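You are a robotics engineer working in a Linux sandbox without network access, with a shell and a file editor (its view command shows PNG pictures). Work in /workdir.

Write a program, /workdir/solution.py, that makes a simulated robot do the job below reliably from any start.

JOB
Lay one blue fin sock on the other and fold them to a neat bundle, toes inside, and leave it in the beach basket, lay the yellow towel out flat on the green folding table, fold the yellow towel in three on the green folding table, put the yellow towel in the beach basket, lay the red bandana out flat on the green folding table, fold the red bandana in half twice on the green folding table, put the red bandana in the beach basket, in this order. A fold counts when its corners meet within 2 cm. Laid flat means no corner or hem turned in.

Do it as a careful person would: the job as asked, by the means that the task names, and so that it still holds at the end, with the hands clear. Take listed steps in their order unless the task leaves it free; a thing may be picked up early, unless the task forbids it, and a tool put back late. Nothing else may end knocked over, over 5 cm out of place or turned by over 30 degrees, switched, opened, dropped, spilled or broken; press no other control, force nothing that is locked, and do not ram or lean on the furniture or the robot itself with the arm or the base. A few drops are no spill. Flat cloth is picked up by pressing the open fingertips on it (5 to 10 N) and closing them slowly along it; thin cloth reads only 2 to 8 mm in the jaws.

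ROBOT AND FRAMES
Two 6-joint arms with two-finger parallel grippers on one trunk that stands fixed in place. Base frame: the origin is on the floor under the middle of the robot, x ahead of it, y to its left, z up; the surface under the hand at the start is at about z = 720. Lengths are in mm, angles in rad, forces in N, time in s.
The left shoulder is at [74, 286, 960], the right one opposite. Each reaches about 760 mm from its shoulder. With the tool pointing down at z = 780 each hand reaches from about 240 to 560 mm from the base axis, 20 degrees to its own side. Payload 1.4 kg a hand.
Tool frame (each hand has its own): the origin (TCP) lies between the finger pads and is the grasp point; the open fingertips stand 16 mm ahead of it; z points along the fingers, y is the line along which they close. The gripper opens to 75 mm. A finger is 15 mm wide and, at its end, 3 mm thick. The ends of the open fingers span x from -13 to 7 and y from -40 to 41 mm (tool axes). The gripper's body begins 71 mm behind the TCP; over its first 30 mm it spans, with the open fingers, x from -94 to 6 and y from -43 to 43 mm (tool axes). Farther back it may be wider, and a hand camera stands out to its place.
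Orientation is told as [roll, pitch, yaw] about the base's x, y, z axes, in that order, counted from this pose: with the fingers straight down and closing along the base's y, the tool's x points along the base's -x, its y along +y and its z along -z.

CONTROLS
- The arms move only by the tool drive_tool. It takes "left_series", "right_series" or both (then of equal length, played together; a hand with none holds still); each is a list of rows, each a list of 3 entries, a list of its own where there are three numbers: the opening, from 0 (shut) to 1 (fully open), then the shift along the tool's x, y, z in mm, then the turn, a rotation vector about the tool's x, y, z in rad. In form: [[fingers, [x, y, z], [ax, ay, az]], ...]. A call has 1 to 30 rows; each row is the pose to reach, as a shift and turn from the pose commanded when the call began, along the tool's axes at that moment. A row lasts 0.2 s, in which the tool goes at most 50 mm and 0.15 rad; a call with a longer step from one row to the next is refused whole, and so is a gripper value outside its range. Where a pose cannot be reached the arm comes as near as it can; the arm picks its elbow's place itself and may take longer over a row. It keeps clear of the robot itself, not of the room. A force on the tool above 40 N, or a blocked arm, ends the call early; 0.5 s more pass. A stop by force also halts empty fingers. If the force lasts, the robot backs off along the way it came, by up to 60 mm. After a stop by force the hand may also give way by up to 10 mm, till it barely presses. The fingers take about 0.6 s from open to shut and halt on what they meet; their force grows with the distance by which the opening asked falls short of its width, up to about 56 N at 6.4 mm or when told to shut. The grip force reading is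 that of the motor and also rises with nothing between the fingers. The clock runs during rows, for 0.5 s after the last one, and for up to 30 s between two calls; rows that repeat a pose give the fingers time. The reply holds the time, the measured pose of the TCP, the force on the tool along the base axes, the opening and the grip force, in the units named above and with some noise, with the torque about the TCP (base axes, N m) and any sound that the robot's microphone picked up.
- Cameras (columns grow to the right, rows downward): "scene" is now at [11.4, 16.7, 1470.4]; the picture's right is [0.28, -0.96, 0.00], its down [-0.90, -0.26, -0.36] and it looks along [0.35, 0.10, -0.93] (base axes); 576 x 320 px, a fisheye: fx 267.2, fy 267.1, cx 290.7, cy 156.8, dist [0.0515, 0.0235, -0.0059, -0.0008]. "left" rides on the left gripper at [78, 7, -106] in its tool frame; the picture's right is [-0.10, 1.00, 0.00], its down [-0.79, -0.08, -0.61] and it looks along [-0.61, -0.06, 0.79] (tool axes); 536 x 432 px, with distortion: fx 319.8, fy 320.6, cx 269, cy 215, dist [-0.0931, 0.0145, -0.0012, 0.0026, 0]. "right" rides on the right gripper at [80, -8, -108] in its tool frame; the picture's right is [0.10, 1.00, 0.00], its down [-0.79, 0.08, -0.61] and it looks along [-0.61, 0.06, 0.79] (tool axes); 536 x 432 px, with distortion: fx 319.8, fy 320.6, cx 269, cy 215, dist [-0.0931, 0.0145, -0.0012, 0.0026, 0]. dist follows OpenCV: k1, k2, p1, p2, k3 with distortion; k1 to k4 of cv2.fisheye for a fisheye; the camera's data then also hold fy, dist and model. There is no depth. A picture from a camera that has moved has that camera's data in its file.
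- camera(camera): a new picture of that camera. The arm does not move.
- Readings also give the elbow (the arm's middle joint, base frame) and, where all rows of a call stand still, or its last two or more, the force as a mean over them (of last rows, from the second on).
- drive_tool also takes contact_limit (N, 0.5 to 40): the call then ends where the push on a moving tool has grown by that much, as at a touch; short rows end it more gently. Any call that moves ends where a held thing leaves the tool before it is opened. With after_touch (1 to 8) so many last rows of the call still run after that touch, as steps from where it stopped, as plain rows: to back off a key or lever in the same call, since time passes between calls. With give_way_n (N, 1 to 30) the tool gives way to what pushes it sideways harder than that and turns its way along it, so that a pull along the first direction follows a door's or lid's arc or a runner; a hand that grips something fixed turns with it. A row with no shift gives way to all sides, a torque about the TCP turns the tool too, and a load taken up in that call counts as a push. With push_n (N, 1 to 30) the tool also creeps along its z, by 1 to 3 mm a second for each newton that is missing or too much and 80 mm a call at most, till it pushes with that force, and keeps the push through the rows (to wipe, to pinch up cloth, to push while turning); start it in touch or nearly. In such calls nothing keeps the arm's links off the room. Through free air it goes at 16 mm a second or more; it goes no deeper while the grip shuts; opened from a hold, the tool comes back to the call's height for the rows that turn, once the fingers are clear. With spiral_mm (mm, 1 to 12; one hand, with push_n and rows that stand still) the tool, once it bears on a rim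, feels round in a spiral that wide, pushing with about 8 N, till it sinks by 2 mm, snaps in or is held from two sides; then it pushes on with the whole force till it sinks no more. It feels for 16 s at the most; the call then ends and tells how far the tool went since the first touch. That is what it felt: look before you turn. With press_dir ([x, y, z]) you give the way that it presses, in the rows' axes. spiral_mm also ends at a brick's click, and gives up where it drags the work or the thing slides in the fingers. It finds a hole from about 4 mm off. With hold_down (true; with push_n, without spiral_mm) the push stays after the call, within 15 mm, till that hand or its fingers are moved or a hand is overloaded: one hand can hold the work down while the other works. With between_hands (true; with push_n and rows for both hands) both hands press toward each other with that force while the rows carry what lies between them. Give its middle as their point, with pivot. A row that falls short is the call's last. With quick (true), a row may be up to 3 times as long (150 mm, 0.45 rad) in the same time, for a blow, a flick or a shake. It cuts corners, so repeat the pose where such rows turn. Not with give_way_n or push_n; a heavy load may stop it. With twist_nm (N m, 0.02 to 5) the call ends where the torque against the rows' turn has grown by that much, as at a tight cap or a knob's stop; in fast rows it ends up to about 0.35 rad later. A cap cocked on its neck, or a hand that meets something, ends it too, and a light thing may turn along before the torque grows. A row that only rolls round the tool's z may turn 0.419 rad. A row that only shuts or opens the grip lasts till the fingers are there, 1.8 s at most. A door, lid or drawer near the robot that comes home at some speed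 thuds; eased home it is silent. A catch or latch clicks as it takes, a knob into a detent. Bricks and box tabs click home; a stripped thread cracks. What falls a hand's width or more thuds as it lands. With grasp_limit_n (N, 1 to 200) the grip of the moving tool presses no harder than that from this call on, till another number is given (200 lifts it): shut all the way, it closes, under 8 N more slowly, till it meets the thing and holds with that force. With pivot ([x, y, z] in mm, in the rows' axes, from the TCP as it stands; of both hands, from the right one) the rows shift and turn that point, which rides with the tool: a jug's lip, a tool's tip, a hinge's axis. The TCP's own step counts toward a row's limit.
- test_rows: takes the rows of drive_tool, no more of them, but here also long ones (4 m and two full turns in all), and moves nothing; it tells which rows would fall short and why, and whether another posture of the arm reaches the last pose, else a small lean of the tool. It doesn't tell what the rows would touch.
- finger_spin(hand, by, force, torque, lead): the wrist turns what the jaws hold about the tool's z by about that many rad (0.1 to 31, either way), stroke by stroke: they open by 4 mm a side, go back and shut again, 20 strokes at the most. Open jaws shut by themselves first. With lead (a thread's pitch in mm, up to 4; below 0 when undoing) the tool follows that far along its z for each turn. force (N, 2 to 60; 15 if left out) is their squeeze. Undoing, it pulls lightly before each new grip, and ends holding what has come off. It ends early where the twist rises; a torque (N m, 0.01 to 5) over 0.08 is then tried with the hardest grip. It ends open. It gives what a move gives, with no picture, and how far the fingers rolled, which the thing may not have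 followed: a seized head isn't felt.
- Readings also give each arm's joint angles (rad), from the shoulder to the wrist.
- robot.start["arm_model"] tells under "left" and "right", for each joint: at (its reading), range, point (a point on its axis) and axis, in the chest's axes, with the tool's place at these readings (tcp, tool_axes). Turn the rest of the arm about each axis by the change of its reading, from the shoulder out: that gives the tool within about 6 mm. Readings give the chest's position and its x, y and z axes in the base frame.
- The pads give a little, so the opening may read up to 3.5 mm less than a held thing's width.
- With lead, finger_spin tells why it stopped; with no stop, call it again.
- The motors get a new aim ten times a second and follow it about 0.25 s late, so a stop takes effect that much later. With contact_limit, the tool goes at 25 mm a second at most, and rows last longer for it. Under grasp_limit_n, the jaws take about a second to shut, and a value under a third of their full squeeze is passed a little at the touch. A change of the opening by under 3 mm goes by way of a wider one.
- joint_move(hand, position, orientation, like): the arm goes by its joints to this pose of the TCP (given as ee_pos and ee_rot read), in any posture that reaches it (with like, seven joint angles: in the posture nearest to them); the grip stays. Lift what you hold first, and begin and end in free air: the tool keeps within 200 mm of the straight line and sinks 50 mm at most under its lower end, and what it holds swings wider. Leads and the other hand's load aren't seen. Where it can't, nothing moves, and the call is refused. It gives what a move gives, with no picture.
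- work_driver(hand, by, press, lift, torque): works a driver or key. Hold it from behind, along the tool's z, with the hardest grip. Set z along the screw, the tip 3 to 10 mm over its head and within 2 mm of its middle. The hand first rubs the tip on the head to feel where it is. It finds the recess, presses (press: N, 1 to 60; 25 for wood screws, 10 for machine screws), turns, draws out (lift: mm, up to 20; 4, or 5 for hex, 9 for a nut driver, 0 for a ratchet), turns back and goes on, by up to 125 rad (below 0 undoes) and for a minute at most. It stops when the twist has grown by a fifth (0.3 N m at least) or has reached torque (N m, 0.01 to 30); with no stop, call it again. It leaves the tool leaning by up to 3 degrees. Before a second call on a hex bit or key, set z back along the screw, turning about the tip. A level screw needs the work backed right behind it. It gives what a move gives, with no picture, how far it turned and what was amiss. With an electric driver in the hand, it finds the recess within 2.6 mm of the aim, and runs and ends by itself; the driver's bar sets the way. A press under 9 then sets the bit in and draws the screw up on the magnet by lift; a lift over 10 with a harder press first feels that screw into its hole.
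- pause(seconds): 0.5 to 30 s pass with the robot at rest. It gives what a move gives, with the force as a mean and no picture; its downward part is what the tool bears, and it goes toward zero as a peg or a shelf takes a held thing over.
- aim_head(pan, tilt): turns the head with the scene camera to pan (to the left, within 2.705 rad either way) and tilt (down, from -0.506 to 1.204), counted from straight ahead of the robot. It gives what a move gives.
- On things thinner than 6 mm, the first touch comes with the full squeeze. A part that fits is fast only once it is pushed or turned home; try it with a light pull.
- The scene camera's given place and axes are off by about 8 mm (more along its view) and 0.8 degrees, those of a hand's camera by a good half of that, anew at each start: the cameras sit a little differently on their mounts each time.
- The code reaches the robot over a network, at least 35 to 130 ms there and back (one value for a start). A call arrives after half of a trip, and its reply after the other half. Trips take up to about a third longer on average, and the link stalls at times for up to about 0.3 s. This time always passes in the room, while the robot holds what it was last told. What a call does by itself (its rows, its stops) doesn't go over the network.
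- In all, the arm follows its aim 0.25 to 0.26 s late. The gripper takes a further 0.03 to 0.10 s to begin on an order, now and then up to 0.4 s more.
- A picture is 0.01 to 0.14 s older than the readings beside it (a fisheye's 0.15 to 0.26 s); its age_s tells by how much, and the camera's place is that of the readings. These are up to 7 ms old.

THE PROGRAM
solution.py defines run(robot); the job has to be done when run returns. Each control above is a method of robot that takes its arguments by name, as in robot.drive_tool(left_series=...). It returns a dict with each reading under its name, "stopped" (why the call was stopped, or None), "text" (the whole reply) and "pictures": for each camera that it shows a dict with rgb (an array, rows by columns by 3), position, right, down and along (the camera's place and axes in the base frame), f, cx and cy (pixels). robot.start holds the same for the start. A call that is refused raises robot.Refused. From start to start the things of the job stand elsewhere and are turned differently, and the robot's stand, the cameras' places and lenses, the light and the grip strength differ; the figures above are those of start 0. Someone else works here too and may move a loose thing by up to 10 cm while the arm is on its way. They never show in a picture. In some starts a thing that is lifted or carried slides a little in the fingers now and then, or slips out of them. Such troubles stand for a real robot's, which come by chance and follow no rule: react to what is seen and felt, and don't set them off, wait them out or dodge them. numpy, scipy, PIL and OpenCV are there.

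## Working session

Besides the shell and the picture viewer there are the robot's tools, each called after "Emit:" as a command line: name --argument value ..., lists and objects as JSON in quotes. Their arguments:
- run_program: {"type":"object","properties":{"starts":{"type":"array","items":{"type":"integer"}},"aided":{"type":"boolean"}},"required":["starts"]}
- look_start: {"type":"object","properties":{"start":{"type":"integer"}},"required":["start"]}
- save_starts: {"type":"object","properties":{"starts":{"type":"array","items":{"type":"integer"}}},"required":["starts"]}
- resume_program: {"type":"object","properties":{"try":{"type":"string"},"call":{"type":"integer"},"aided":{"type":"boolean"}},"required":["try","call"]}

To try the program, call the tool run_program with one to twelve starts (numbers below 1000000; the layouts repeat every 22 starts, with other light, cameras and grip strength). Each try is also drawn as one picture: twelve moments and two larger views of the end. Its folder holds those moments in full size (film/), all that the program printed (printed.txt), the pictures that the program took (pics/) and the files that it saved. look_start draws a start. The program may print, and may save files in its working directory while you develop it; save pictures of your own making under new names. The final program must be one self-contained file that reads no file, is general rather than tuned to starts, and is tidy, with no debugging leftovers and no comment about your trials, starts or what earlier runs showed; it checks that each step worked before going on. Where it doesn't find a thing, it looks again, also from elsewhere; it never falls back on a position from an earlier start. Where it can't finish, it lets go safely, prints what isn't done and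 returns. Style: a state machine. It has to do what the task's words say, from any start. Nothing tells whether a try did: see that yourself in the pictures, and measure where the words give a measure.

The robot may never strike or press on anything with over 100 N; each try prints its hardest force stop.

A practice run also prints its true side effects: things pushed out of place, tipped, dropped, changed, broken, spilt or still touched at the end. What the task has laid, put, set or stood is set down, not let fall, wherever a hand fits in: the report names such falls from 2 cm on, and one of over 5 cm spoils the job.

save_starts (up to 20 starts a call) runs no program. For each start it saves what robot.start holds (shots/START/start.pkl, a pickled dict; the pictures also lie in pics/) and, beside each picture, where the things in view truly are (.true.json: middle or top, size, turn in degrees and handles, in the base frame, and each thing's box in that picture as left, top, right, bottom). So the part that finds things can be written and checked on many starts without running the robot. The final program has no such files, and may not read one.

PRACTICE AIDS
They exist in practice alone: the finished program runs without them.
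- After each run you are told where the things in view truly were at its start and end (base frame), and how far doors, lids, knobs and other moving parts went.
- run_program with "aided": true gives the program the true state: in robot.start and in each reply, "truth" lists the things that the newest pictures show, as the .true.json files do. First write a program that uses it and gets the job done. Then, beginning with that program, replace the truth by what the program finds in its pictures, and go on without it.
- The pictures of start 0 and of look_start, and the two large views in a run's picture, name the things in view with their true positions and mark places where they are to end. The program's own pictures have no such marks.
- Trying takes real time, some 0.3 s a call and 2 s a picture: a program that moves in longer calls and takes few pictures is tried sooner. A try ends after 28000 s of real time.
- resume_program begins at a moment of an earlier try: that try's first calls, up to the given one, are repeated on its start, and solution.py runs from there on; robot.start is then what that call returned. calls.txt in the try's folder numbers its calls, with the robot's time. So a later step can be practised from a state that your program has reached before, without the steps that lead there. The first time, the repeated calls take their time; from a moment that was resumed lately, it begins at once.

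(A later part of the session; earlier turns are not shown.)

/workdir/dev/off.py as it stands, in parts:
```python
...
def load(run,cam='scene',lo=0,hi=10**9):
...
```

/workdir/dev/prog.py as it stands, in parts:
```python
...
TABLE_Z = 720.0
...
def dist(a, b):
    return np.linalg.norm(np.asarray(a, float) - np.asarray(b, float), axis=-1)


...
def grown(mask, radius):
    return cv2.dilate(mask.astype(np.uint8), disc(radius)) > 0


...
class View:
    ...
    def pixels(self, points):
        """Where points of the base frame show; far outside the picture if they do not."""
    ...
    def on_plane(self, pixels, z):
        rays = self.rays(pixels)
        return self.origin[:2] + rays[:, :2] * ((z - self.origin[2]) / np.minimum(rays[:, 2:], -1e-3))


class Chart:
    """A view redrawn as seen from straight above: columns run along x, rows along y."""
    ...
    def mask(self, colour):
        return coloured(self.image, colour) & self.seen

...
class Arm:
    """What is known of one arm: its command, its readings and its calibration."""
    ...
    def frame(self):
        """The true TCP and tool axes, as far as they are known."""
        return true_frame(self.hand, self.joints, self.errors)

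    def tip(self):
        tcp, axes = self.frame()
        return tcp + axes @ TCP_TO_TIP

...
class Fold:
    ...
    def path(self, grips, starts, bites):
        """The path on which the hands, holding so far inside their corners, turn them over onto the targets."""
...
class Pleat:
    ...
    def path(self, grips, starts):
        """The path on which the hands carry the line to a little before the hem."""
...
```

Emit:
run_program --starts '[0,1,3,7,10,8,2,4,6,11,14,20]' --aided true

```text
start 0: the program ran to its end; ended at 1056 s after 672 calls; force stops 0; side effects: none; picture: runs/063_start0/film.png
truly, at the start (base frame, mm): beach basket top [550.0, 400.0, 724.0], turned 90.0 degrees; blue fin sock middle [570.0, -76.0, 723.0], its own corners (two of the hem, then the upper outer ends) [[721.0, -184.0, 726.0], [607.0, -1.0, 722.0], [384.0, -17.0, 723.0], [394.0, -92.0, 726.0]], the middle of its top edge [591.0, -97.0, 722.0], 100% lying open; blue fin sock middle [575.0, 100.0, 723.0], its own corners (two of the hem, then the upper outer ends) [[696.0, -41.0, 726.0], [630.0, 165.0, 722.0], [409.0, 203.0, 723.0], [401.0, 128.0, 726.0]], the middle of its top edge [591.0, 75.0, 722.0], 100% lying open; yellow towel middle [609.0, -442.0, 743.0], its own corners [[661.0, -484.0, 723.0], [571.0, -565.0, 723.0], [510.0, -502.0, 732.0], [709.0, -313.0, 764.0]], 27% lying open; green folding table top [450.0, -10.0, 720.0], turned 90.0 degrees; red bandana middle [309.0, -422.0, 751.0], its own corners [[268.0, -409.0, 721.0], [403.0, -319.0, 722.0], [260.0, -430.0, 799.0], [216.0, -546.0, 721.0]], 15% lying open
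truly, at the end (base frame, mm): beach basket top [550.0, 400.0, 724.0], turned 90.0 degrees; blue fin sock middle [671.0, 464.0, 736.0], its own corners (two of the hem, then the upper outer ends) [[700.0, 432.0, 729.0], [664.0, 468.0, 731.0], [628.0, 430.0, 726.0], [676.0, 421.0, 729.0]], the middle of its top edge [727.0, 469.0, 746.0], 38% lying open; blue fin sock middle [669.0, 476.0, 763.0], its own corners (two of the hem, then the upper outer ends) [[715.0, 433.0, 726.0], [689.0, 500.0, 764.0], [647.0, 493.0, 735.0], [654.0, 449.0, 761.0]], the middle of its top edge [697.0, 455.0, 800.0], 31% lying open; yellow towel middle [527.0, 364.0, 741.0], its own corners [[409.0, 485.0, 759.0], [674.0, 374.0, 745.0], [598.0, 257.0, 791.0], [491.0, 345.0, 727.0]], 28% lying open; green folding table top [450.0, -10.0, 720.0], turned 90.0 degrees; red bandana middle [481.0, 2.0, 721.0], its own corners [[692.0, -202.0, 721.0], [278.0, -201.0, 727.0], [273.0, 202.0, 730.0], [677.0, 208.0, 721.0]], 98% lying open; beach basket middle [550.0, 400.0, 740.0], turned 90.0 degrees; jaw of the second pink peg middle [-162.0, 277.0, 711.0], turned to -0.0 degrees (shut 0.0, open 17.0); clothes peg middle [-160.0, 277.0, 703.0], turned 161.0 degrees
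truly, parts that move: middle sliding door slides from 0 (shut) to 950 (open) mm: 950 at the start, 950 to 950 on the way, 950 at the end; inner sliding door slides from 0 (shut) to 1900 (open) mm: 1900 at the start, 1900 to 1900 on the way, 1900 at the end; jaw of the second pink peg turns from 0 (shut) to 17 (open) degrees: -0 at the start, -0 to -0 on the way, -0 at the end; jaw of the third orange peg turns from 0 (shut) to 17 (open) degrees: -0 at the start, -0 to -0 on the way, -0 at the end; jaw of the third green peg turns from 0 (shut) to 17 (open) degrees: -0 at the start, -0 to -0 on the way, -0 at the end

start 1: the program ran to its end; ended at 1056 s after 633 calls; force stops 0; side effects: none; picture: runs/063_start1/film.png
truly, at the start (base frame, mm): beach basket top [400.0, -350.0, 724.0], turned -90.0 degrees; blue fin sock middle [380.0, 126.0, 723.0], its own corners (two of the hem, then the upper outer ends) [[229.0, 234.0, 726.0], [343.0, 50.0, 722.0], [566.0, 67.0, 723.0], [556.0, 142.0, 726.0]], the middle of its top edge [359.0, 147.0, 722.0], 100% lying open; blue fin sock middle [375.0, -51.0, 723.0], its own corners (two of the hem, then the upper outer ends) [[254.0, 91.0, 726.0], [320.0, -115.0, 722.0], [541.0, -153.0, 723.0], [549.0, -78.0, 726.0]], the middle of its top edge [359.0, -25.0, 722.0], 100% lying open; yellow towel middle [301.0, 445.0, 742.0], its own corners [[244.0, 471.0, 723.0], [305.0, 576.0, 723.0], [368.0, 528.0, 730.0], [267.0, 289.0, 726.0]], 26% lying open; green folding table top [500.0, 60.0, 720.0], turned -90.0 degrees; red bandana middle [640.0, 426.0, 751.0], its own corners [[671.0, 416.0, 721.0], [542.0, 327.0, 721.0], [695.0, 416.0, 721.0], [683.0, 566.0, 721.0]], 14% lying open;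 beach basket middle [400.0, -350.0, 740.0], turned -90.0 degrees
truly, at the end (base frame, mm): beach basket top [379.0, -351.0, 724.0], turned -89.0 degrees; blue fin sock middle [499.0, -444.0, 757.0], its own corners (two of the hem, then the upper outer ends) [[563.0, -418.0, 757.0], [438.0, -415.0, 733.0], [523.0, -470.0, 727.0], [559.0, -461.0, 730.0]], the middle of its top edge [505.0, -423.0, 793.0], 39% lying open; blue fin sock middle [518.0, -418.0, 739.0], its own corners (two of the hem, then the upper outer ends) [[554.0, -428.0, 727.0], [453.0, -396.0, 742.0], [533.0, -453.0, 725.0], [575.0, -434.0, 744.0]], the middle of its top edge [522.0, -427.0, 755.0], 32% lying open; yellow towel middle [459.0, 95.0, 724.0], its own corners [[730.0, -5.0, 723.0], [621.0, 104.0, 729.0], [192.0, 194.0, 724.0], [239.0, -73.0, 723.0]], 90% lying open; green folding table top [500.0, 60.0, 720.0], turned -90.0 degrees; red bandana middle [639.0, 426.0, 751.0], its own corners [[671.0, 416.0, 721.0], [541.0, 327.0, 721.0], [695.0, 416.0, 721.0], [683.0, 566.0, 721.0]], 14% lying open; beach basket middle [379.0, -351.0, 740.0], turned -89.0 degrees
Setback: the right arm cannot reach [276. 176. 780.]
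Setback: the right arm cannot reach [305. 227. 699.]
Setback: the right arm cannot reach [303. 214. 702.]
Setback: a move fell short: stopped in row 9 (left hand): the held thing left the tool; the commanded pose is now the measured one
Setback: the pinch missed the towel
Setback: a move fell short: out of reach
Setback: a move fell short: out of reach
Setback: a move fell short: out of reach
Setback: the towel is not where it was seen
Setback: a move fell short: stopped in row 4 (right hand): the arm was blocked (hand on something outside); the commanded pose is now the measured one

start 3: the program ran to its end; ended at 648 s after 606 calls; force stops 0; side effects: beach towel on the floor; picture: runs/063_start3/film.png
truly, at the start (base frame, mm): beach basket top [400.0, -750.0, 724.0], turned -90.0 degrees; blue fin sock middle [380.0, -274.0, 723.0], its own corners (two of the hem, then the upper outer ends) [[229.0, -166.0, 726.0], [343.0, -349.0, 722.0], [566.0, -333.0, 723.0], [556.0, -258.0, 726.0]], the middle of its top edge [359.0, -253.0, 722.0], 100% lying open; blue fin sock middle [375.0, -450.0, 723.0], its own corners (two of the hem, then the upper outer ends) [[254.0, -309.0, 726.0], [320.0, -515.0, 722.0], [541.0, -553.0, 723.0], [549.0, -478.0, 726.0]], the middle of its top edge [359.0, -425.0, 722.0], 100% lying open; yellow towel middle [385.0, 47.0, 743.0], its own corners [[337.0, 82.0, 723.0], [421.0, 166.0, 724.0], [466.0, 114.0, 732.0], [256.0, -19.0, 723.0]], 25% lying open; green folding table top [500.0, -340.0, 720.0], turned -90.0 degrees; red bandana middle [653.0, 96.0, 750.0], its own corners [[682.0, 99.0, 721.0], [614.0, -46.0, 726.0], [714.0, 96.0, 721.0], [679.0, 241.0, 721.0]], 14% lying open
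truly, at the end (base frame, mm): blue fin sock middle [347.0, -684.0, 763.0], its own corners (two of the hem, then the upper outer ends) [[378.0, -675.0, 728.0], [300.0, -686.0, 742.0], [353.0, -733.0, 751.0], [392.0, -704.0, 726.0]], the middle of its top edge [333.0, -668.0, 780.0], 42% lying open; blue fin sock middle [339.0, -685.0, 738.0], its own corners (two of the hem, then the upper outer ends) [[353.0, -672.0, 730.0], [314.0, -707.0, 730.0], [348.0, -744.0, 725.0], [366.0, -693.0, 727.0]], the middle of its top edge [349.0, -640.0, 739.0], 35% lying open; yellow towel middle [285.0, 300.0, 26.0], its own corners [[202.0, 290.0, 3.0], [306.0, 346.0, 35.0], [225.0, 410.0, 3.0], [350.0, 261.0, 4.0]], 20% lying open; green folding table top [500.0, -340.0, 720.0], turned -90.0 degrees; red bandana middle [275.0, -350.0, 745.0], its own corners [[332.0, -274.0, 737.0], [248.0, -404.0, 731.0], [281.0, -397.0, 721.0], [321.0, -300.0, 734.0]], 14% lying open; beach basket middle [400.0, -750.0, 740.0], turned -90.0 degrees
Setback: the towel is not where it was seen
Setback: the towel does not hang from the hands
Setback: the towel is not in view
Setback: the towel is not in view
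Setback: the towel is not in view
Setback: the towel is not in view
Setback: the towel is not in view
Setback: the towel is not in view
Setback: the towel is not in view
Setback: the towel is not in view
Setback: the towel is not in view
Setback: the towel is not in view
Setback: the towel is not in view
Setback: the towel is not in view
Setback: the towel is not in view
Setback: the towel is not in view
Setback: the towel is not in view
Setback: the towel is not in view
Setback: the towel is not in view
Setback: the towel is not in view
Setback: the towel is not in view
Setback: the towel is not in view
Setback: the towel is not in view
Setback: the towel is not in view
Setback: the towel is not in view
Setback: the towel is not in view
Setback: the towel is not in view
Setback: the towel is not in view
Setback: the towel is not in view
Setback: the towel is not in view
Setback: the towel is not in view
Setback: the towel is not in view
Setback: the towel is not in view
Setback: the towel is not in view
Setback: the towel is not in view
Setback: the towel is not in view
Setback: the towel is not in view
Setback: the towel is not in view
Setback: the towel is not in view

start 7: the program ran to its end; ended at 1058 s after 646 calls; force stops 0; side effects: bandana is still touched; picture: runs/063_start7/film.png
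truly, at the start (base frame, mm): beach basket top [476.0, -513.0, 724.0], turned -88.0 degrees; blue fin sock middle [430.0, -24.0, 723.0], its own corners (two of the hem, then the upper outer ends) [[279.0, 84.0, 726.0], [393.0, -100.0, 722.0], [616.0, -83.0, 723.0], [606.0, -8.0, 726.0]], the middle of its top edge [409.0, -3.0, 722.0], 100% lying open; blue fin sock middle [425.0, -201.0, 723.0], its own corners (two of the hem, then the upper outer ends) [[304.0, -59.0, 726.0], [370.0, -265.0, 722.0], [591.0, -303.0, 723.0], [599.0, -228.0, 726.0]], the middle of its top edge [409.0, -175.0, 722.0], 100% lying open; yellow towel middle [428.0, 295.0, 743.0], its own corners [[371.0, 310.0, 723.0], [415.0, 423.0, 725.0], [483.0, 387.0, 731.0], [349.0, 160.0, 756.0]], 24% lying open; green folding table top [550.0, -90.0, 720.0], turned -90.0 degrees; red bandana middle [726.0, 331.0, 750.0], its own corners [[748.0, 333.0, 721.0], [645.0, 210.0, 721.0], [787.0, 319.0, 723.0], [783.0, 450.0, 721.0]], 15% lying open
truly, at the end (base frame, mm): beach basket top [476.0, -513.0, 724.0], turned -88.0 degrees; blue fin sock middle [618.0, -584.0, 765.0], its own corners (two of the hem, then the upper outer ends) [[660.0, -605.0, 725.0], [544.0, -585.0, 740.0], [641.0, -611.0, 736.0], [617.0, -605.0, 767.0]], the middle of its top edge [601.0, -563.0, 792.0], 34% lying open; yellow towel middle [449.0, -485.0, 736.0], its own corners [[380.0, -445.0, 727.0], [540.0, -371.0, 783.0], [605.0, -504.0, 727.0], [332.0, -613.0, 730.0]], 32% lying open; green folding table top [550.0, -90.0, 720.0], turned -90.0 degrees; red bandana middle [467.0, -13.0, 723.0], its own corners [[303.0, -218.0, 747.0], [272.0, 160.0, 752.0], [658.0, 206.0, 721.0], [603.0, -127.0, 728.0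]], 94% lying open; beach basket middle [476.0, -513.0, 740.0], turned -88.0 degrees
Setback: the towel does not hang from the hands

start 10: the program ran to its end; ended at 1026 s after 657 calls; force stops 0; side effects: beach towel is still touched; picture: runs/063_start10/film.png
truly, at the start (base frame, mm): beach basket top [430.0, -433.0, 724.0], turned 95.0 degrees; blue fin sock middle [380.0, 26.0, 723.0], its own corners (two of the hem, then the upper outer ends) [[229.0, 134.0, 726.0], [343.0, -49.0, 722.0], [566.0, -33.0, 723.0], [556.0, 42.0, 726.0]], the middle of its top edge [359.0, 47.0, 722.0], 100% lying open; blue fin sock middle [375.0, -150.0, 723.0], its own corners (two of the hem, then the upper outer ends) [[254.0, -9.0, 726.0], [320.0, -215.0, 722.0], [541.0, -253.0, 723.0], [549.0, -178.0, 726.0]], the middle of its top edge [359.0, -125.0, 722.0], 100% lying open; yellow towel middle [305.0, 377.0, 743.0], its own corners [[246.0, 403.0, 723.0], [316.0, 511.0, 723.0], [367.0, 453.0, 729.0], [214.0, 265.0, 754.0]], 26% lying open; green folding table top [500.0, -40.0, 720.0], turned -90.0 degrees; red bandana middle [618.0, 401.0, 751.0], its own corners [[635.0, 414.0, 721.0], [557.0, 276.0, 723.0], [682.0, 418.0, 742.0], [634.0, 536.0, 721.0]], 14% lying open
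truly, at the end (base frame, mm): beach basket top [430.0, -433.0, 724.0], turned 95.0 degrees; blue fin sock middle [567.0, -490.0, 736.0], its own corners (two of the hem, then the upper outer ends) [[609.0, -495.0, 729.0], [485.0, -509.0, 735.0], [587.0, -516.0, 726.0], [562.0, -527.0, 726.0]], the middle of its top edge [560.0, -468.0, 741.0], 36% lying open; yellow towel middle [485.0, 7.0, 724.0], its own corners [[251.0, 113.0, 732.0], [282.0, -150.0, 723.0], [755.0, -92.0, 729.0], [673.0, 191.0, 723.0]], 93% lying open; green folding table top [500.0, -40.0, 720.0], turned -90.0 degrees; red bandana middle [618.0, 401.0, 751.0], its own corners [[635.0, 414.0, 721.0], [566.0, 266.0, 726.0], [683.0, 417.0, 743.0], [634.0, 536.0, 721.0]], 14% lying open; beach basket middle [430.0, -433.0, 740.0], turned 95.0 degrees

start 8: the program ran to its end; ended at 949 s after 629 calls; force stops 0; side effects: bandana is still touched; picture: runs/063_start8/film.png
truly, at the start (base frame, mm): beach basket top [450.0, -500.0, 724.0], turned -90.0 degrees; blue fin sock middle [430.0, -24.0, 723.0], its own corners (two of the hem, then the upper outer ends) [[279.0, 84.0, 726.0], [393.0, -100.0, 722.0], [616.0, -83.0, 723.0], [606.0, -8.0, 726.0]], the middle of its top edge [409.0, -3.0, 722.0], 100% lying open; blue fin sock middle [425.0, -201.0, 723.0], its own corners (two of the hem, then the upper outer ends) [[304.0, -59.0, 726.0], [370.0, -265.0, 722.0], [591.0, -303.0, 723.0], [599.0, -228.0, 726.0]], the middle of its top edge [409.0, -175.0, 722.0], 100% lying open; yellow towel middle [338.0, 275.0, 742.0], its own corners [[303.0, 317.0, 723.0], [410.0, 385.0, 728.0], [433.0, 310.0, 730.0], [192.0, 248.0, 748.0]], 25% lying open; green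 folding table top [550.0, -90.0, 720.0], turned -90.0 degrees; red bandana middle [657.0, 267.0, 744.0], its own corners [[672.0, 261.0, 721.0], [541.0, 163.0, 725.0], [691.0, 250.0, 721.0], [753.0, 366.0, 721.0]], 19% lying open
truly, at the end (base frame, mm): beach basket top [450.0, -500.0, 724.0], turned -90.0 degrees; blue fin sock middle [571.0, -566.0, 741.0], its own corners (two of the hem, then the upper outer ends) [[595.0, -561.0, 747.0], [555.0, -627.0, 739.0], [512.0, -581.0, 748.0], [519.0, -530.0, 735.0]], the middle of its top edge [581.0, -546.0, 726.0], 34% lying open; blue fin sock middle [572.0, -566.0, 740.0], its own corners (two of the hem, then the upper outer ends) [[606.0, -557.0, 741.0], [556.0, -624.0, 754.0], [512.0, -601.0, 738.0], [527.0, -556.0, 726.0]], the middle of its top edge [577.0, -541.0, 730.0], 32% lying open; yellow towel middle [429.0, -465.0, 735.0], its own corners [[581.0, -513.0, 730.0], [295.0, -588.0, 727.0], [323.0, -401.0, 727.0], [544.0, -368.0, 781.0]], 36% lying open; red bandana middle [457.0, 21.0, 1049.0], its own corners [[443.0, -141.0, 1252.0], [452.0, 145.0, 1249.0], [480.0, 96.0, 851.0], [437.0, -170.0, 850.0]], 10% lying open
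truly, parts that move: middle sliding door slides from 0 (shut) to 950 (open) mm: 950 at the start, 950 to 950 on the way, 950 at the end
Setback: a move fell short: out of reach

start 2: the program ran to its end; ended at 208 s after 128 calls; force stops 0; side effects: none; picture: runs/063_start2/film.png
truly, at the start (base frame, mm): beach basket top [493.0, -573.0, 724.0], turned 88.0 degrees; blue fin sock middle [380.0, -74.0, 723.0], its own corners (two of the hem, then the upper outer ends) [[229.0, 34.0, 726.0], [343.0, -149.0, 722.0], [566.0, -133.0, 723.0], [556.0, -58.0, 726.0]], the middle of its top edge [359.0, -53.0, 722.0], 100% lying open; blue fin sock middle [375.0, -250.0, 723.0], its own corners (two of the hem, then the upper outer ends) [[254.0, -109.0, 726.0], [320.0, -315.0, 722.0], [541.0, -353.0, 723.0], [549.0, -278.0, 726.0]], the middle of its top edge [359.0, -225.0, 722.0], 100% lying open; yellow towel middle [361.0, 273.0, 741.0], its own corners [[310.0, 315.0, 723.0], [405.0, 405.0, 723.0], [453.0, 337.0, 735.0], [295.0, 128.0, 726.0]], 27% lying open; green folding table top [500.0, -140.0, 720.0], turned -90.0 degrees; red bandana middle [662.0, 245.0, 749.0], its own corners [[684.0, 237.0, 721.0], [556.0, 154.0, 721.0], [733.0, 237.0, 721.0], [753.0, 361.0, 740.0]], 14% lying open
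truly, at the end (base frame, mm): blue fin sock middle [630.0, -649.0, 760.0], its own corners (two of the hem, then the upper outer ends) [[650.0, -677.0, 736.0], [575.0, -635.0, 756.0], [647.0, -704.0, 726.0], [681.0, -662.0, 741.0]], the middle of its top edge [614.0, -642.0, 781.0], 39% lying open; blue fin sock middle [608.0, -646.0, 738.0], its own corners (two of the hem, then the upper outer ends) [[645.0, -659.0, 725.0], [559.0, -664.0, 728.0], [650.0, -687.0, 726.0], [658.0, -630.0, 725.0]], the middle of its top edge [599.0, -629.0, 739.0], 31% lying open; yellow towel middle [326.0, 371.0, 745.0], its own corners [[360.0, 418.0, 724.0], [331.0, 384.0, 723.0], [356.0, 451.0, 742.0], [357.0, 235.0, 736.0]], 20% lying open; green folding table top [500.0, -140.0, 720.0], turned -90.0 degrees; red bandana middle [430.0, 20.0, 721.0], its own corners [[213.0, -151.0, 721.0], [257.0, 215.0, 721.0], [651.0, 212.0, 724.0], [613.0, -204.0, 727.0]], 98% lying open
truly, parts that move: middle sliding door slides from 0 (shut) to 950 (open) mm: 950 at the start, 950 to 950 on the way, 950 at the end; inner sliding door slides from 0 (shut) to 1900 (open) mm: 1900 at the start, 1900 to 1900 on the way, 1900 at the end
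Setback: a move fell short: out of reach
Setback: a move fell short: out of reach
Setback: a move fell short: out of reach
Setback: a move fell short: out of reach
Setback: a move fell short: out of reach
Setback: a move fell short: out of reach
Setback: a move fell short: out of reach
Setback: a move fell short: out of reach
Setback: a move fell short: out of reach
Setback: a move fell short: out of reach
Setback: a move fell short: out of reach
Setback: a move fell short: out of reach
Setback: a move fell short: out of reach
Setback: a move fell short: out of reach
Setback: a move fell short: out of reach
Setback: a move fell short: out of reach
Setback: a move fell short: out of reach
Setback: a move fell short: out of reach
Setback: a move fell short: out of reach
Setback: a move fell short: out of reach
Setback: a move fell short: out of reach
Setback: a move fell short: out of reach
Setback: a move fell short: out of reach
Setback: a move fell short: out of reach
Setback: a move fell short: out of reach
Setback: a move fell short: out of reach
Setback: a move fell short: out of reach
Setback: a move fell short: out of reach
Setback: a move fell short: out of reach
Setback: a move fell short: out of reach
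Setback: a move fell short: out of reach
Setback: a move fell short: out of reach
Setback: a move fell short: out of reach
Setback: a move fell short: out of reach
Setback: a move fell short: out of reach
Setback: a move fell short: out of reach
Setback: a move fell short: out of reach
Setback: a move fell short: out of reach

start 4: the program ran to its end; ended at 602 s after 355 calls; force stops 0; side effects: none; picture: runs/063_start4/film.png
truly, at the start (base frame, mm): beach basket top [562.0, -427.0, 724.0], turned -94.0 degrees; blue fin sock middle [380.0, 26.0, 723.0], its own corners (two of the hem, then the upper outer ends) [[229.0, 134.0, 726.0], [343.0, -50.0, 722.0], [566.0, -33.0, 723.0], [556.0, 42.0, 726.0]], the middle of its top edge [359.0, 47.0, 722.0], 100% lying open; blue fin sock middle [375.0, -151.0, 723.0], its own corners (two of the hem, then the upper outer ends) [[254.0, -9.0, 726.0], [320.0, -215.0, 722.0], [541.0, -253.0, 723.0], [549.0, -178.0, 726.0]], the middle of its top edge [359.0, -125.0, 722.0], 100% lying open; yellow towel middle [327.0, 296.0, 741.0], its own corners [[275.0, 336.0, 723.0], [360.0, 420.0, 724.0], [409.0, 360.0, 731.0], [205.0, 237.0, 723.0]], 26% lying open; green folding table top [500.0, -40.0, 720.0], turned -90.0 degrees; red bandana middle [604.0, 299.0, 749.0], its own corners [[623.0, 312.0, 721.0], [528.0, 172.0, 731.0], [669.0, 329.0, 733.0], [685.0, 436.0, 721.0]], 15% lying open
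truly, at the end (base frame, mm): beach basket top [562.0, -427.0, 724.0], turned -94.0 degrees; blue fin sock middle [690.0, -514.0, 768.0], its own corners (two of the hem, then the upper outer ends) [[750.0, -512.0, 743.0], [616.0, -512.0, 752.0], [712.0, -529.0, 742.0], [668.0, -551.0, 744.0]], the middle of its top edge [680.0, -478.0, 793.0], 33% lying open; blue fin sock middle [681.0, -517.0, 738.0], its own corners (two of the hem, then the upper outer ends) [[734.0, -508.0, 729.0], [615.0, -513.0, 725.0], [727.0, -529.0, 726.0], [672.0, -543.0, 725.0]], the middle of its top edge [669.0, -494.0, 750.0], 35% lying open; yellow towel middle [335.0, 445.0, 748.0], its own corners [[326.0, 449.0, 723.0], [425.0, 487.0, 723.0], [370.0, 490.0, 735.0], [291.0, 357.0, 723.0]], 19% lying open; green folding table top [500.0, -40.0, 720.0], turned -90.0 degrees; red bandana middle [566.0, -417.0, 734.0], its own corners [[650.0, -315.0, 740.0], [648.0, -327.0, 738.0], [655.0, -317.0, 728.0], [635.0, -332.0, 747.0]], 21% lying open; beach basket middle [562.0, -427.0, 740.0], turned -94.0 degrees
truly, parts that move: middle sliding door slides from 0 (shut) to 950 (open) mm: 950 at the start, 950 to 950 on the way, 950 at the end; inner sliding door slides from 0 (shut) to 1900 (open) mm: 1900 at the start, 1900 to 1900 on the way, 1900 at the end

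start 6: the program ran to its end; ended at 824 s after 556 calls; force stops 0; side effects: none; picture: runs/063_start6/film.png
truly, at the start (base frame, mm): beach basket top [477.0, -447.0, 724.0], turned -92.0 degrees; blue fin sock middle [380.0, 26.0, 723.0], its own corners (two of the hem, then the upper outer ends) [[229.0, 134.0, 726.0], [343.0, -50.0, 722.0], [566.0, -33.0, 723.0], [556.0, 42.0, 726.0]], the middle of its top edge [359.0, 47.0, 722.0], 100% lying open; blue fin sock middle [375.0, -151.0, 723.0], its own corners (two of the hem, then the upper outer ends) [[254.0, -9.0, 726.0], [320.0, -215.0, 722.0], [541.0, -253.0, 723.0], [549.0, -178.0, 726.0]], the middle of its top edge [359.0, -125.0, 722.0], 100% lying open; yellow towel middle [391.0, 384.0, 742.0], its own corners [[342.0, 403.0, 723.0], [410.0, 524.0, 723.0], [455.0, 465.0, 731.0], [322.0, 236.0, 734.0]], 25% lying open; green folding table top [500.0, -40.0, 720.0], turned -90.0 degrees; red bandana middle [680.0, 348.0, 756.0], its own corners [[709.0, 350.0, 721.0], [583.0, 249.0, 729.0], [731.0, 330.0, 728.0], [754.0, 475.0, 721.0]], 13% lying open
truly, at the end (base frame, mm): blue fin sock middle [604.0, -545.0, 762.0], its own corners (two of the hem, then the upper outer ends) [[642.0, -539.0, 737.0], [535.0, -505.0, 742.0], [612.0, -570.0, 726.0], [617.0, -590.0, 754.0]], the middle of its top edge [603.0, -516.0, 793.0], 39% lying open; blue fin sock middle [612.0, -520.0, 743.0], its own corners (two of the hem, then the upper outer ends) [[666.0, -526.0, 727.0], [545.0, -525.0, 725.0], [649.0, -544.0, 725.0], [607.0, -548.0, 726.0]], the middle of its top edge [605.0, -530.0, 759.0], 29% lying open; yellow towel middle [314.0, 447.0, 748.0], its own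 corners [[268.0, 488.0, 723.0], [327.0, 544.0, 723.0], [310.0, 525.0, 734.0], [256.0, 369.0, 723.0]], 20% lying open; green folding table top [500.0, -40.0, 720.0], turned -90.0 degrees; red bandana middle [442.0, 7.0, 722.0], its own corners [[630.0, 101.0, 740.0], [645.0, 88.0, 724.0], [239.0, 108.0, 721.0], [247.0, 101.0, 737.0]], 50% lying open; beach basket middle [477.0, -447.0, 740.0], turned -92.0 degrees
truly, parts that move: middle sliding door slides from 0 (shut) to 950 (open) mm: 950 at the start, 950 to 950 on the way, 950 at the end; inner sliding door slides from 0 (shut) to 1900 (open) mm: 1900 at the start, 1900 to 1900 on the way, 1900 at the end
Setback: a move fell short: stopped in row 6 (right hand): the held thing left the tool; the commanded pose is now the measured one
Setback: the pinch missed the bandana
Setback: the pinch missed the bandana

start 11: the program ran to its end; ended at 500 s after 321 calls; force stops 0; side effects: none; picture: runs/063_start11/film.png
truly, at the start (base frame, mm): beach basket top [400.0, -450.0, 724.0], turned -90.0 degrees; blue fin sock middle [380.0, 26.0, 723.0], its own corners (two of the hem, then the upper outer ends) [[229.0, 134.0, 726.0], [343.0, -50.0, 722.0], [566.0, -33.0, 723.0], [556.0, 42.0, 726.0]], the middle of its top edge [359.0, 47.0, 722.0], 100% lying open; blue fin sock middle [375.0, -151.0, 723.0], its own corners (two of the hem, then the upper outer ends) [[254.0, -9.0, 726.0], [320.0, -215.0, 722.0], [541.0, -253.0, 723.0], [549.0, -178.0, 726.0]], the middle of its top edge [359.0, -125.0, 722.0], 100% lying open; yellow towel middle [371.0, 385.0, 742.0], its own corners [[331.0, 431.0, 723.0], [430.0, 495.0, 723.0], [468.0, 427.0, 732.0], [237.0, 355.0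, 723.0]], 26% lying open; green folding table top [500.0, -40.0, 720.0], turned -90.0 degrees; red bandana middle [637.0, 309.0, 747.0], its own corners [[650.0, 316.0, 721.0], [589.0, 158.0, 728.0], [738.0, 309.0, 721.0], [660.0, 460.0, 725.0]], 17% lying open
truly, at the end (base frame, mm): beach basket top [400.0, -450.0, 724.0], turned -90.0 degrees; blue fin sock middle [511.0, -534.0, 738.0], its own corners (two of the hem, then the upper outer ends) [[557.0, -518.0, 727.0], [440.0, -539.0, 725.0], [531.0, -551.0, 725.0], [507.0, -553.0, 725.0]], the middle of its top edge [512.0, -544.0, 749.0], 34% lying open; blue fin sock middle [505.0, -555.0, 762.0], its own corners (two of the hem, then the upper outer ends) [[532.0, -518.0, 760.0], [449.0, -572.0, 726.0], [555.0, -580.0, 728.0], [538.0, -589.0, 726.0]], the middle of its top edge [494.0, -555.0, 784.0], 33% lying open; yellow towel middle [316.0, 462.0, 747.0], its own corners [[264.0, 503.0, 723.0], [357.0, 528.0, 723.0], [402.0, 419.0, 752.0], [375.0, 514.0, 723.0]], 19% lying open; green folding table top [500.0, -40.0, 720.0], turned -90.0 degrees; red bandana middle [393.0, -435.0, 731.0], its own corners [[493.0, -340.0, 728.0], [485.0, -339.0, 730.0], [485.0, -331.0, 725.0], [477.0, -331.0, 727.0]], 24% lying open; beach basket middle [400.0, -450.0, 740.0], turned -90.0 degrees

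start 14: the program ran to its end; ended at 754 s after 554 calls; force stops 0; side effects: none; picture: runs/063_start14/film.png
truly, at the start (base frame, mm): beach basket top [390.0, -473.0, 724.0], turned 90.0 degrees; blue fin sock middle [380.0, 26.0, 723.0], its own corners (two of the hem, then the upper outer ends) [[229.0, 134.0, 726.0], [343.0, -49.0, 722.0], [566.0, -33.0, 723.0], [556.0, 42.0, 726.0]], the middle of its top edge [359.0, 47.0, 722.0], 100% lying open; blue fin sock middle [375.0, -150.0, 723.0], its own corners (two of the hem, then the upper outer ends) [[254.0, -9.0, 726.0], [320.0, -215.0, 722.0], [541.0, -253.0, 723.0], [549.0, -178.0, 726.0]], the middle of its top edge [359.0, -125.0, 722.0], 100% lying open; yellow towel middle [283.0, 346.0, 742.0], its own corners [[235.0, 385.0, 723.0], [328.0, 464.0, 724.0], [380.0, 411.0, 734.0], [218.0, 207.0, 727.0]], 26% lying open; green folding table top [500.0, -40.0, 720.0], turned -90.0 degrees; red bandana middle [571.0, 309.0, 749.0], its own corners [[593.0, 307.0, 721.0], [491.0, 185.0, 722.0], [617.0, 322.0, 721.0], [634.0, 451.0, 721.0]], 15% lying open
truly, at the end (base frame, mm): beach basket top [390.0, -473.0, 724.0], turned 90.0 degrees; blue fin sock middle [524.0, -555.0, 738.0], its own corners (two of the hem, then the upper outer ends) [[564.0, -561.0, 728.0], [467.0, -519.0, 725.0], [542.0, -611.0, 726.0], [555.0, -611.0, 749.0]], the middle of its top edge [508.0, -558.0, 758.0], 41% lying open; blue fin sock middle [530.0, -558.0, 766.0], its own corners (two of the hem, then the upper outer ends) [[559.0, -577.0, 739.0], [460.0, -552.0, 772.0], [558.0, -584.0, 736.0], [517.0, -585.0, 750.0]], the middle of its top edge [532.0, -544.0, 774.0], 30%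 lying open; yellow towel middle [308.0, 446.0, 746.0], its own corners [[271.0, 492.0, 723.0], [379.0, 524.0, 723.0], [329.0, 532.0, 735.0], [318.0, 327.0, 723.0]], 21% lying open; green folding table top [500.0, -40.0, 720.0], turned -90.0 degrees; red bandana middle [318.0, -5.0, 725.0], its own corners [[245.0, 101.0, 723.0], [232.0, 96.0, 721.0], [213.0, 88.0, 741.0], [206.0, 77.0, 721.0]], 26% lying open; beach basket middle [390.0, -473.0, 740.0], turned 90.0 degrees
Setback: the pinch missed the bandana
Setback: the pinch missed the bandana
Setback: the pinch missed the bandana
Setback: the pinch missed the bandana

start 20: the program ran to its end; ended at 809 s after 541 calls; force stops 0; side effects: bandana is still touched; picture: runs/063_start20/film.png
truly, at the start (base frame, mm): beach basket top [400.0, -550.0, 724.0], turned -90.0 degrees; blue fin sock middle [380.0, -74.0, 723.0], its own corners (two of the hem, then the upper outer ends) [[229.0, 34.0, 726.0], [343.0, -149.0, 722.0], [566.0, -133.0, 723.0], [556.0, -58.0, 726.0]], the middle of its top edge [359.0, -53.0, 722.0], 100% lying open; blue fin sock middle [375.0, -250.0, 723.0], its own corners (two of the hem, then the upper outer ends) [[254.0, -109.0, 726.0], [320.0, -315.0, 722.0], [541.0, -353.0, 723.0], [549.0, -278.0, 726.0]], the middle of its top edge [359.0, -225.0, 722.0], 100% lying open; yellow towel middle [291.0, 246.0, 741.0], its own corners [[247.0, 288.0, 723.0], [345.0, 362.0, 723.0], [383.0, 293.0, 732.0], [153.0, 191.0, 731.0]], 28% lying open; green folding table top [500.0, -140.0, 720.0], turned -90.0 degrees; red bandana middle [570.0, 242.0, 742.0], its own corners [[569.0, 250.0, 721.0], [473.0, 127.0, 724.0], [643.0, 222.0, 728.0], [616.0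, 394.0, 725.0]], 23% lying open
truly, at the end (base frame, mm): yellow towel middle [314.0, 373.0, 748.0], its own corners [[224.0, 396.0, 730.0], [331.0, 463.0, 672.0], [366.0, 444.0, 723.0], [290.0, 323.0, 727.0]], 19% lying open; green folding table top [500.0, -140.0, 720.0], turned -90.0 degrees; red bandana middle [489.0, -6.0, 756.0], its own corners [[382.0, -158.0, 868.0], [394.0, 146.0, 867.0], [660.0, 195.0, 729.0], [626.0, -161.0, 721.0]], 62% lying open; beach basket middle [400.0, -550.0, 740.0], turned -90.0 degrees
Setback: the pinch missed the bandana
Setback: the pinch missed the bandana
```

```bash
cd /workdir; cat > dev/ev <<'E'
#!/bin/sh
# ev RUN start regex
grep -E "$3" /workdir/runs/$1_start$2/${F:-log}.txt | W=${W:-170} /workdir/dev/lg | sed -E 's/ [0-9]+s\]/]/; s/bandana //; s/\.00//g'
E
chmod +x dev/ev; for s in 4 6 11 14 20; do echo == $s; dev/ev 063 $s "TRIAL|behind|PINCH|QUAD 1|SETB|\] IN" | awk '/TRIAL/{f=1} f' | sed -E 's/\[\[[0-9]+ -?[0-9]+\] -?[0-9.]+ /[/' | head -${N:-22}; done
```

```text
== 4
[249] TRIAL 50 42 0 1 [[-12 -6 1] [-22 -10 25]]
[255] PINCH 0 0 [0.6 3.1 3.1 #3:7]
[256] behind left 0 95 [7 32]
[262] TRIAL 43 55 0 1 [[-12 -5 20] [-26 -16 1]]
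[268] PINCH 0 0 [0.6 1.9 1.9 #0:24]
[269] behind left 0 882 [24 51]
[275] TRIAL 55 67 0.02 1 [[-11 -6 22] [-17 -13 1]]
[281] PINCH 0 0.02 [0.6 3.7 3.8 #3:5]
[282] behind left 0 91 [5 29]
[288] TRIAL 43 55 0.03 0.5 [[-2 4 17] [-14 -10 1]]
[294] PINCH 0 0.03 [0.6 1.7 1.7 #0:29]
[295] behind left 0 632 [29 57]
[304] QUAD 1 [466 15] -3.13 [424 206 421 210] [5 6 1 2] 2.12 T [[-403 10 23] [-20 11 14] [-5 5 3] [-404 12 3]] top 23
[312] QUAD 1 [429 5] 3.13 [425 205 424 209] [5 5 1 1] 0.12 T [[-413 4 19] [-20 10 14] [-6 3 4] [-413 3 1]] top 19
[319] PINCH 0 0.03 [0.5 2.5 2.5 #3:5 [620 -94] 0.35 0.5 2.6 2.6 #0:127]
[320] behind left 0 0 [4 25]
[321] behind right 0 16 [127 134]
[333] QUAD 1 [318 8] -3.14 [210 208 212 212] [-0 4 4 2] 0 T [[0 5 4] [-15 5 8] [-9 9 1] [-16 19 20]] top 33
[341] PINCH 0 0.04 [0.0 6.3 3.6 #3:220]
[354] IN 1 36268 [201 193 191 173] T [[82 121 20] [81 109 18] [87 119 8] [68 103 27]] top 49
== 6
[335] TRIAL 43 55 0 1 [[-5 -6 8] [-11 -0 8]]
[341] PINCH 0 0 [0.6 3.1 1.7 #1:1]
[342] behind left 0 162 [1 22]
[348] TRIAL 55 67 0.02 1 [[-4 -7 11] [-14 -1 16]]
[354] PINCH 0 0.02 [0.6 3.7 3.7 #1:7]
[355] behind left 0 876 [7 29]
[361] TRIAL 43 55 0.03 0.5 [[-4 -4 18] [-7 -15 1]]
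[367] PINCH 0 0.03 [0.6 2.4 2.4 #1:20]
[368] behind left 0 180 [20 31]
[374] TRIAL 43 55 0.03 1 [[5 -1 1] [2 10 23]]
[380] PINCH 0 0.03 [0.6 2.8 2.8 #1:17]
[381] behind left 0 1018 [17 32]
[390] QUAD 1 [484 25] -3.11 [426 204 422 207] [2 3 1 3] 0 T [[-407 1 22] [-404 17 1] [-4 3 1] [-13 9 17]] top 22
[398] QUAD 1 [438 4] -3.14 [418 204 416 206] [2 5 -2 1] 1.97 T [[-403 3 18] [-405 12 12] [-6 -1 1] [-13 6 17]] top 18
[405] PINCH 0 0.03 [0.6 2.6 2.4 #1:8 [633 -93] 0.0 0.6 2.5 2.5 #1:142]
[406] behind left 0 72 [8 24]
[407] behind right 0 154 [142 153]
[418] PINCH 6 0 [0.6 3.0 2.8 #1:139]
[419] behind right 0 172 [139 151]
[430] PINCH 6 0.07 [0.6 2.4 2.4 #1:134]
[431] behind right 0 534 [134 145]
[442] PINCH 14 0.02 [0.6 4.4 4.2 #1:126]
== 11
[179] TRIAL 55 67 0.02 1 [[-5 -6 7] [-12 3 7]]
[185] PINCH 0 0.02 [0.6 3.2 3.2 #1:6]
[186] behind left 0 634 [6 19]
[192] TRIAL 43 55 0.03 0.5 [[-16 -6 17] [-14 -10 13]]
[198] PINCH 0 0.03 [0.6 2.3 2.1 #1:11]
[199] behind left 0 57 [11 24]
[205] TRIAL 43 55 0.03 1 [[-6 -3 17] [-15 1 18]]
[211] PINCH 0 0.03 [0.6 2.2 2.5 #1:19]
[212] behind left 0 454 [19 29]
[218] TRIAL 50 42 0 1 [[0 2 16] [-21 3 7]]
[224] PINCH 0 0 [0.6 2.7 2.6 #1:19]
[225] behind left 0 165 [19 23]
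[234] QUAD 1 [455 7] 3.13 [415 206 422 205] [-2 2 2 5] 1.36 T [[-381 7 9] [-407 0 15] [-3 4 1] [-5 9 4]] top 20
[241] PINCH 0 0.03 [0.6 2.2 2.2 #1:12 [654 -88] 0.35 0.6 2.4 2.4 #1:129]
[242] behind left 0 36 [12 15]
[243] behind right 0 274 [129 137]
[254] PINCH 6 0 [0.6 2.8 2.1 #1:121]
[255] behind right 0 522 [121 131]
[266] PINCH 6 0.07 [0.6 10.4 10.0 #1:123]
[267] behind right 0 199 [123 133]
[278] PINCH 14 0.02 [0.6 2.9 2.8 #1:115]
[279] behind right 0 82 [115 124]
== 14
[117] TRIAL 43 55 0.03 0.5 [[2 -5 1] [-10 -9 17]]
[123] PINCH 0 0.03 [0.5 2.7 2.7 #3:6]
[124] behind left 0 595 [6 8]
[130] TRIAL 43 55 0.03 1 [[8 -5 1] [-9 -9 16]]
[136] PINCH 0 0.03 [0.5 2.5 2.5 #2:7]
[137] behind left 0 412 [7 9]
[143] TRIAL 50 42 0 1 [[1 -0 16] [16 4 1]]
[149] PINCH 0 0 [0.5 3.9 3.6 #2:7]
[150] behind left 0 1284 [7 22]
[156] TRIAL 43 55 0 1 [[15 14 18] [30 15 1]]
[162] PINCH 0 0 [0.5 2.4 2.4 #3:21]
[163] behind left 0 3741 [21 79]
[172] QUAD 1 [474 29] -3.07 [417 205 416 206] [7 4 4 0] 0.21 T [[-9 2 7] [-5 3 1] [-409 5 1] [-394 15 13]] top 14
[181] QUAD 1 [437 5] -3.14 [413 206 412 205] [4 4 2 1] 1.24 T [[-10 -1 7] [-7 -1 1] [-410 4 1] [-394 14 13]] top 14
[188] PINCH 0 0.03 [0.5 2.8 2.8 #2:7 [630 -93] 0.35 0.5 2.4 2.4 #2:136]
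[189] behind left 0 852 [6 13]
[190] behind right 0 0 [136 136]
[201] PINCH 6 0 [0.5 2.2 2.2 #3:9]
[202] behind left 0 1933 [9 61]
[213] PINCH 6 0.07 [0.5 3.8 3.8 #2:7]
[214] behind left 0 1367 [7 10]
[225] PINCH 14 0.02 [0.5 3.8 3.6 #2:9]
== 20
[220] TRIAL 43 55 0.03 1 [[-5 -1 1] [-10 -15 1]]
[226] PINCH 0 0.03 [0.5 2.2 2.2 #3:13]
[227] behind left 0 919 [13 51]
[233] TRIAL 50 42 0 1 [[-12 -9 1] [-9 -13 1]]
[239] PINCH 0 0 [0.5 2.6 2.6 #3:9]
[240] behind left 0 1007 [9 55]
[246] TRIAL 43 55 0 1 [[-11 -9 1] [-8 -14 1]]
[252] PINCH 0 0 [0.5 2.2 2.2 #3:9]
[253] behind left 0 941 [9 54]
[259] TRIAL 55 67 0.02 1 [[-10 -2 1] [-7 -9 2]]
[265] PINCH 0 0.02 [0.5 3.1 3.0 #0:4]
[266] behind left 0 1087 [4 10]
[275] QUAD 1 [457 11] -3.03 [421 222 421 207] [14 11 5 -6] 4.67 T [[-398 36 3] [-1 51 12] [-13 0 5] [-408 36 1]] top 20
[284] QUAD 1 [439 2] 3.10 [422 218 422 203] [13 14 5 -3] 5.67 T [[-398 14 1] [-2 51 12] [-18 0 6] [-409 15 1]] top 18
[291] PINCH 0 0.03 [0.6 2.8 2.8 #3:4 [640 -84] 0.0 0.6 2.2 2.2 #3:118]
[292] behind left 0 843 [4 48]
[293] behind right 0 0 [118 150]
[304] PINCH 6 0 [0.6 2.4 2.4 #3:6]
[305] behind left 0 745 [6 11]
[316] PINCH 6 0.07 [0.6 2.4 2.4 #3:6]
[317] behind left 0 649 [7 9]
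[328] PINCH 14 0.02 [0.6 2.8 2.9 #0:10]
```

```bash
cd /workdir && cat > dev/beh.py <<'E'
import glob,re,pickle,cv2,numpy as np,sys
o=[]
for f in sorted(glob.glob('runs/%s*/log.txt'%sys.argv[1])):
    for l in open(f):
        m=re.match(r'\[(\d+) \d+s\]\s+behind (\w)\w+ \d+ (\d+) \[ *(\d+)\. +(\d+)',l)
        if m:
            d=pickle.load(open(f[:-7]+'meta/%04d.pkl'%int(m[1]),'rb'))
            im=cv2.resize(d['picture']['rgb'][20:260,110:430,::-1],(176,132),interpolation=cv2.INTER_AREA)
            cv2.putText(im,f[14:-8]+' '+' '.join(m.groups()),(2,126),0,0.42,(0,255,255),1); o.append(im)
print(len(o)); o=o[:54]
while len(o)%9:o.append(o[0]*0)
cv2.imwrite('tmp/a.png',np.vstack([np.hstack(o[i:i+9]) for i in range(0,len(o),9)]))
E
python3 dev/beh.py 063
```

```text
81
```

View /workdir/tmp/a.png

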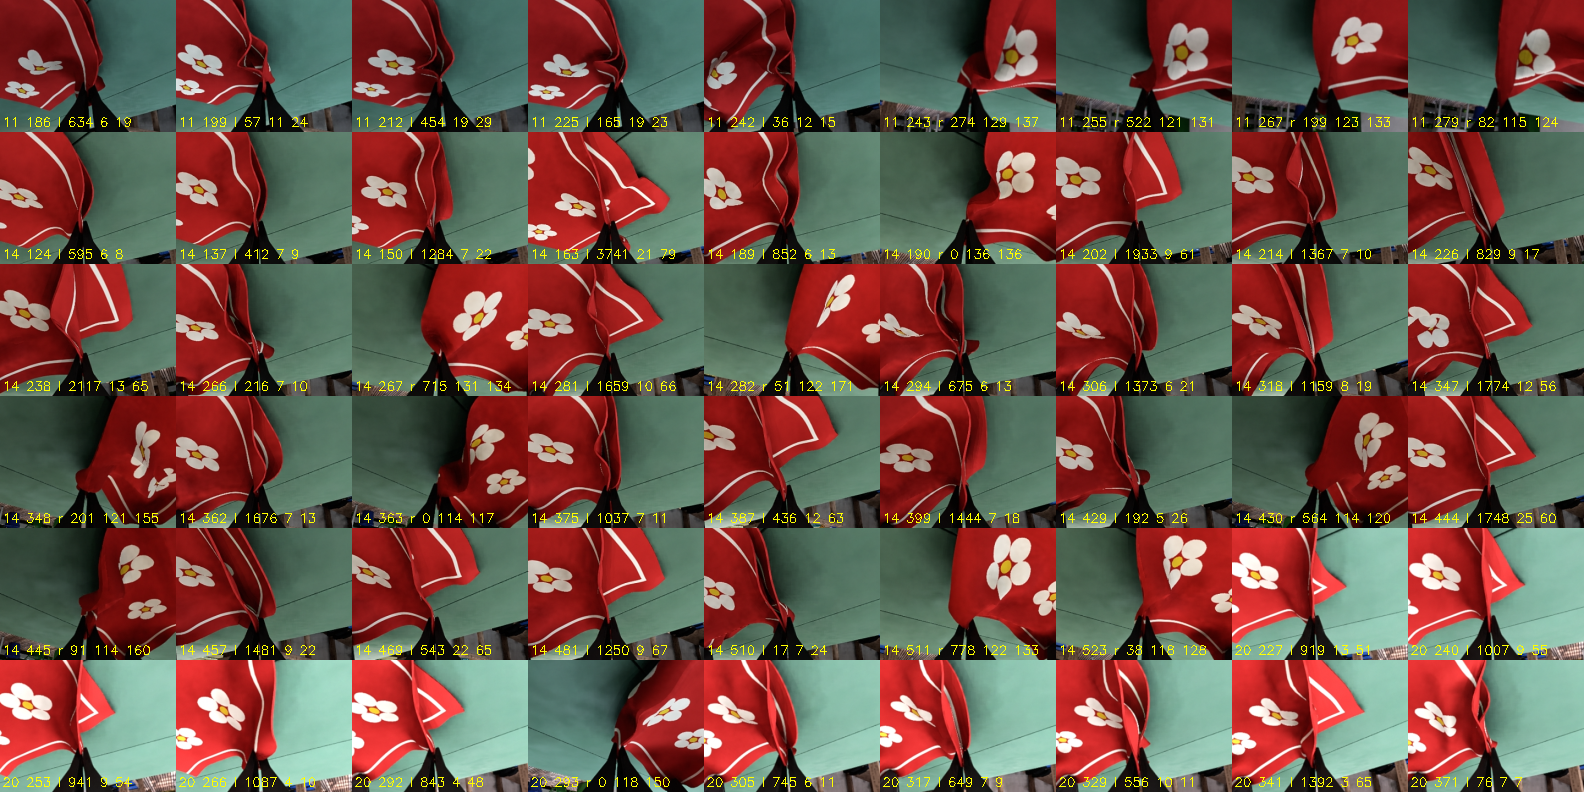

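```bash
cd /workdir && cat > tmp/t4.py <<'E'
import sys,re,glob,pickle; sys.path.insert(0,'dev')
from off import *
rows=[]
for f in sorted(glob.glob('runs/063*/log.txt')):
    R=f[:-8]; E=pickle.load(open('dev/cache/%s.pkl'%R.split('start')[1],'rb'))[1]
    for l in open(f):
        m=re.match(r'\[(\d+) \d+s\]\s+behind (\w+) \d+ (\d+) \[ *(\d+)\. +(\d+)',l)
        if m:
            n,v,b,T=next(load(R,m[2],int(m[1]),int(m[1]))); a=Arm(m[2],pickle.load(open(R+'/meta/%04d.pkl'%n,'rb'))['reply']); a.errors=E[m[2]]; tip=a.tip()
            below=v.on_plane(v.pixels(tip),TABLE_Z)[0]; c=Chart(v,below-110,below+110,1.0); N=np.cross(a.frame()[1][:,0],tip-v.origin); N/=np.linalg.norm(N[:2])
            o=(c.grid-below)@N[:2]; red=c.mask('red'); o*=-np.sign(o[red].mean()); w=c.mask('white')&grown(red,5)&(dist(c.grid,below)>25)
            rows.append((int(m[4])>100, int(m[5])>42, int(np.sort(o[red])[-20]), int(np.sort(o[w])[-15]) if w.sum()>15 else -99))
for k in ((0,1),(0,0),(1,1)): print(k,sorted((r[3],r[2]) for r in rows if r[:2]==k))
E
python3 tmp/t4.py | tr -d ','
```

```text
(0 1) [(30 29) (32 31) (32 31) (33 33) (36 35) (36 35) (39 38) (42 41) (43 42) (44 43) (46 46) (49 48) (49 48) (50 50) (52 51) (63 62)]
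(0 0) [(-1 12) (0 0) (3 18) (5 8) (6 6) (6 6) (7 20) (8 7) (8 8) (8 9) (8 13) (10 10) (11 11) (11 11) (11 11) (11 16) (12 12) (13 12) (14 14) (15 14) (15 14) (15 16) (15 17) (16 16) (16 16) (16 16) (18 17) (19 19) (20 19) (20 20) (21 20) (21 21) (22 21) (22 21) (23 22) (23 23) (24 23) (25 25) (28 27)]
(1 1) [(-6 4) (-3 13) (-3 17) (-1 0) (0 1) (0 6) (2 8) (2 10) (3 16) (4 6) (4 17) (5 22) (6 7) (6 10) (7 8) (9 10) (9 16) (10 11) (11 11) (11 12) (11 12) (15 17) (17 17) (18 18) (18 25) (20 20)]
```

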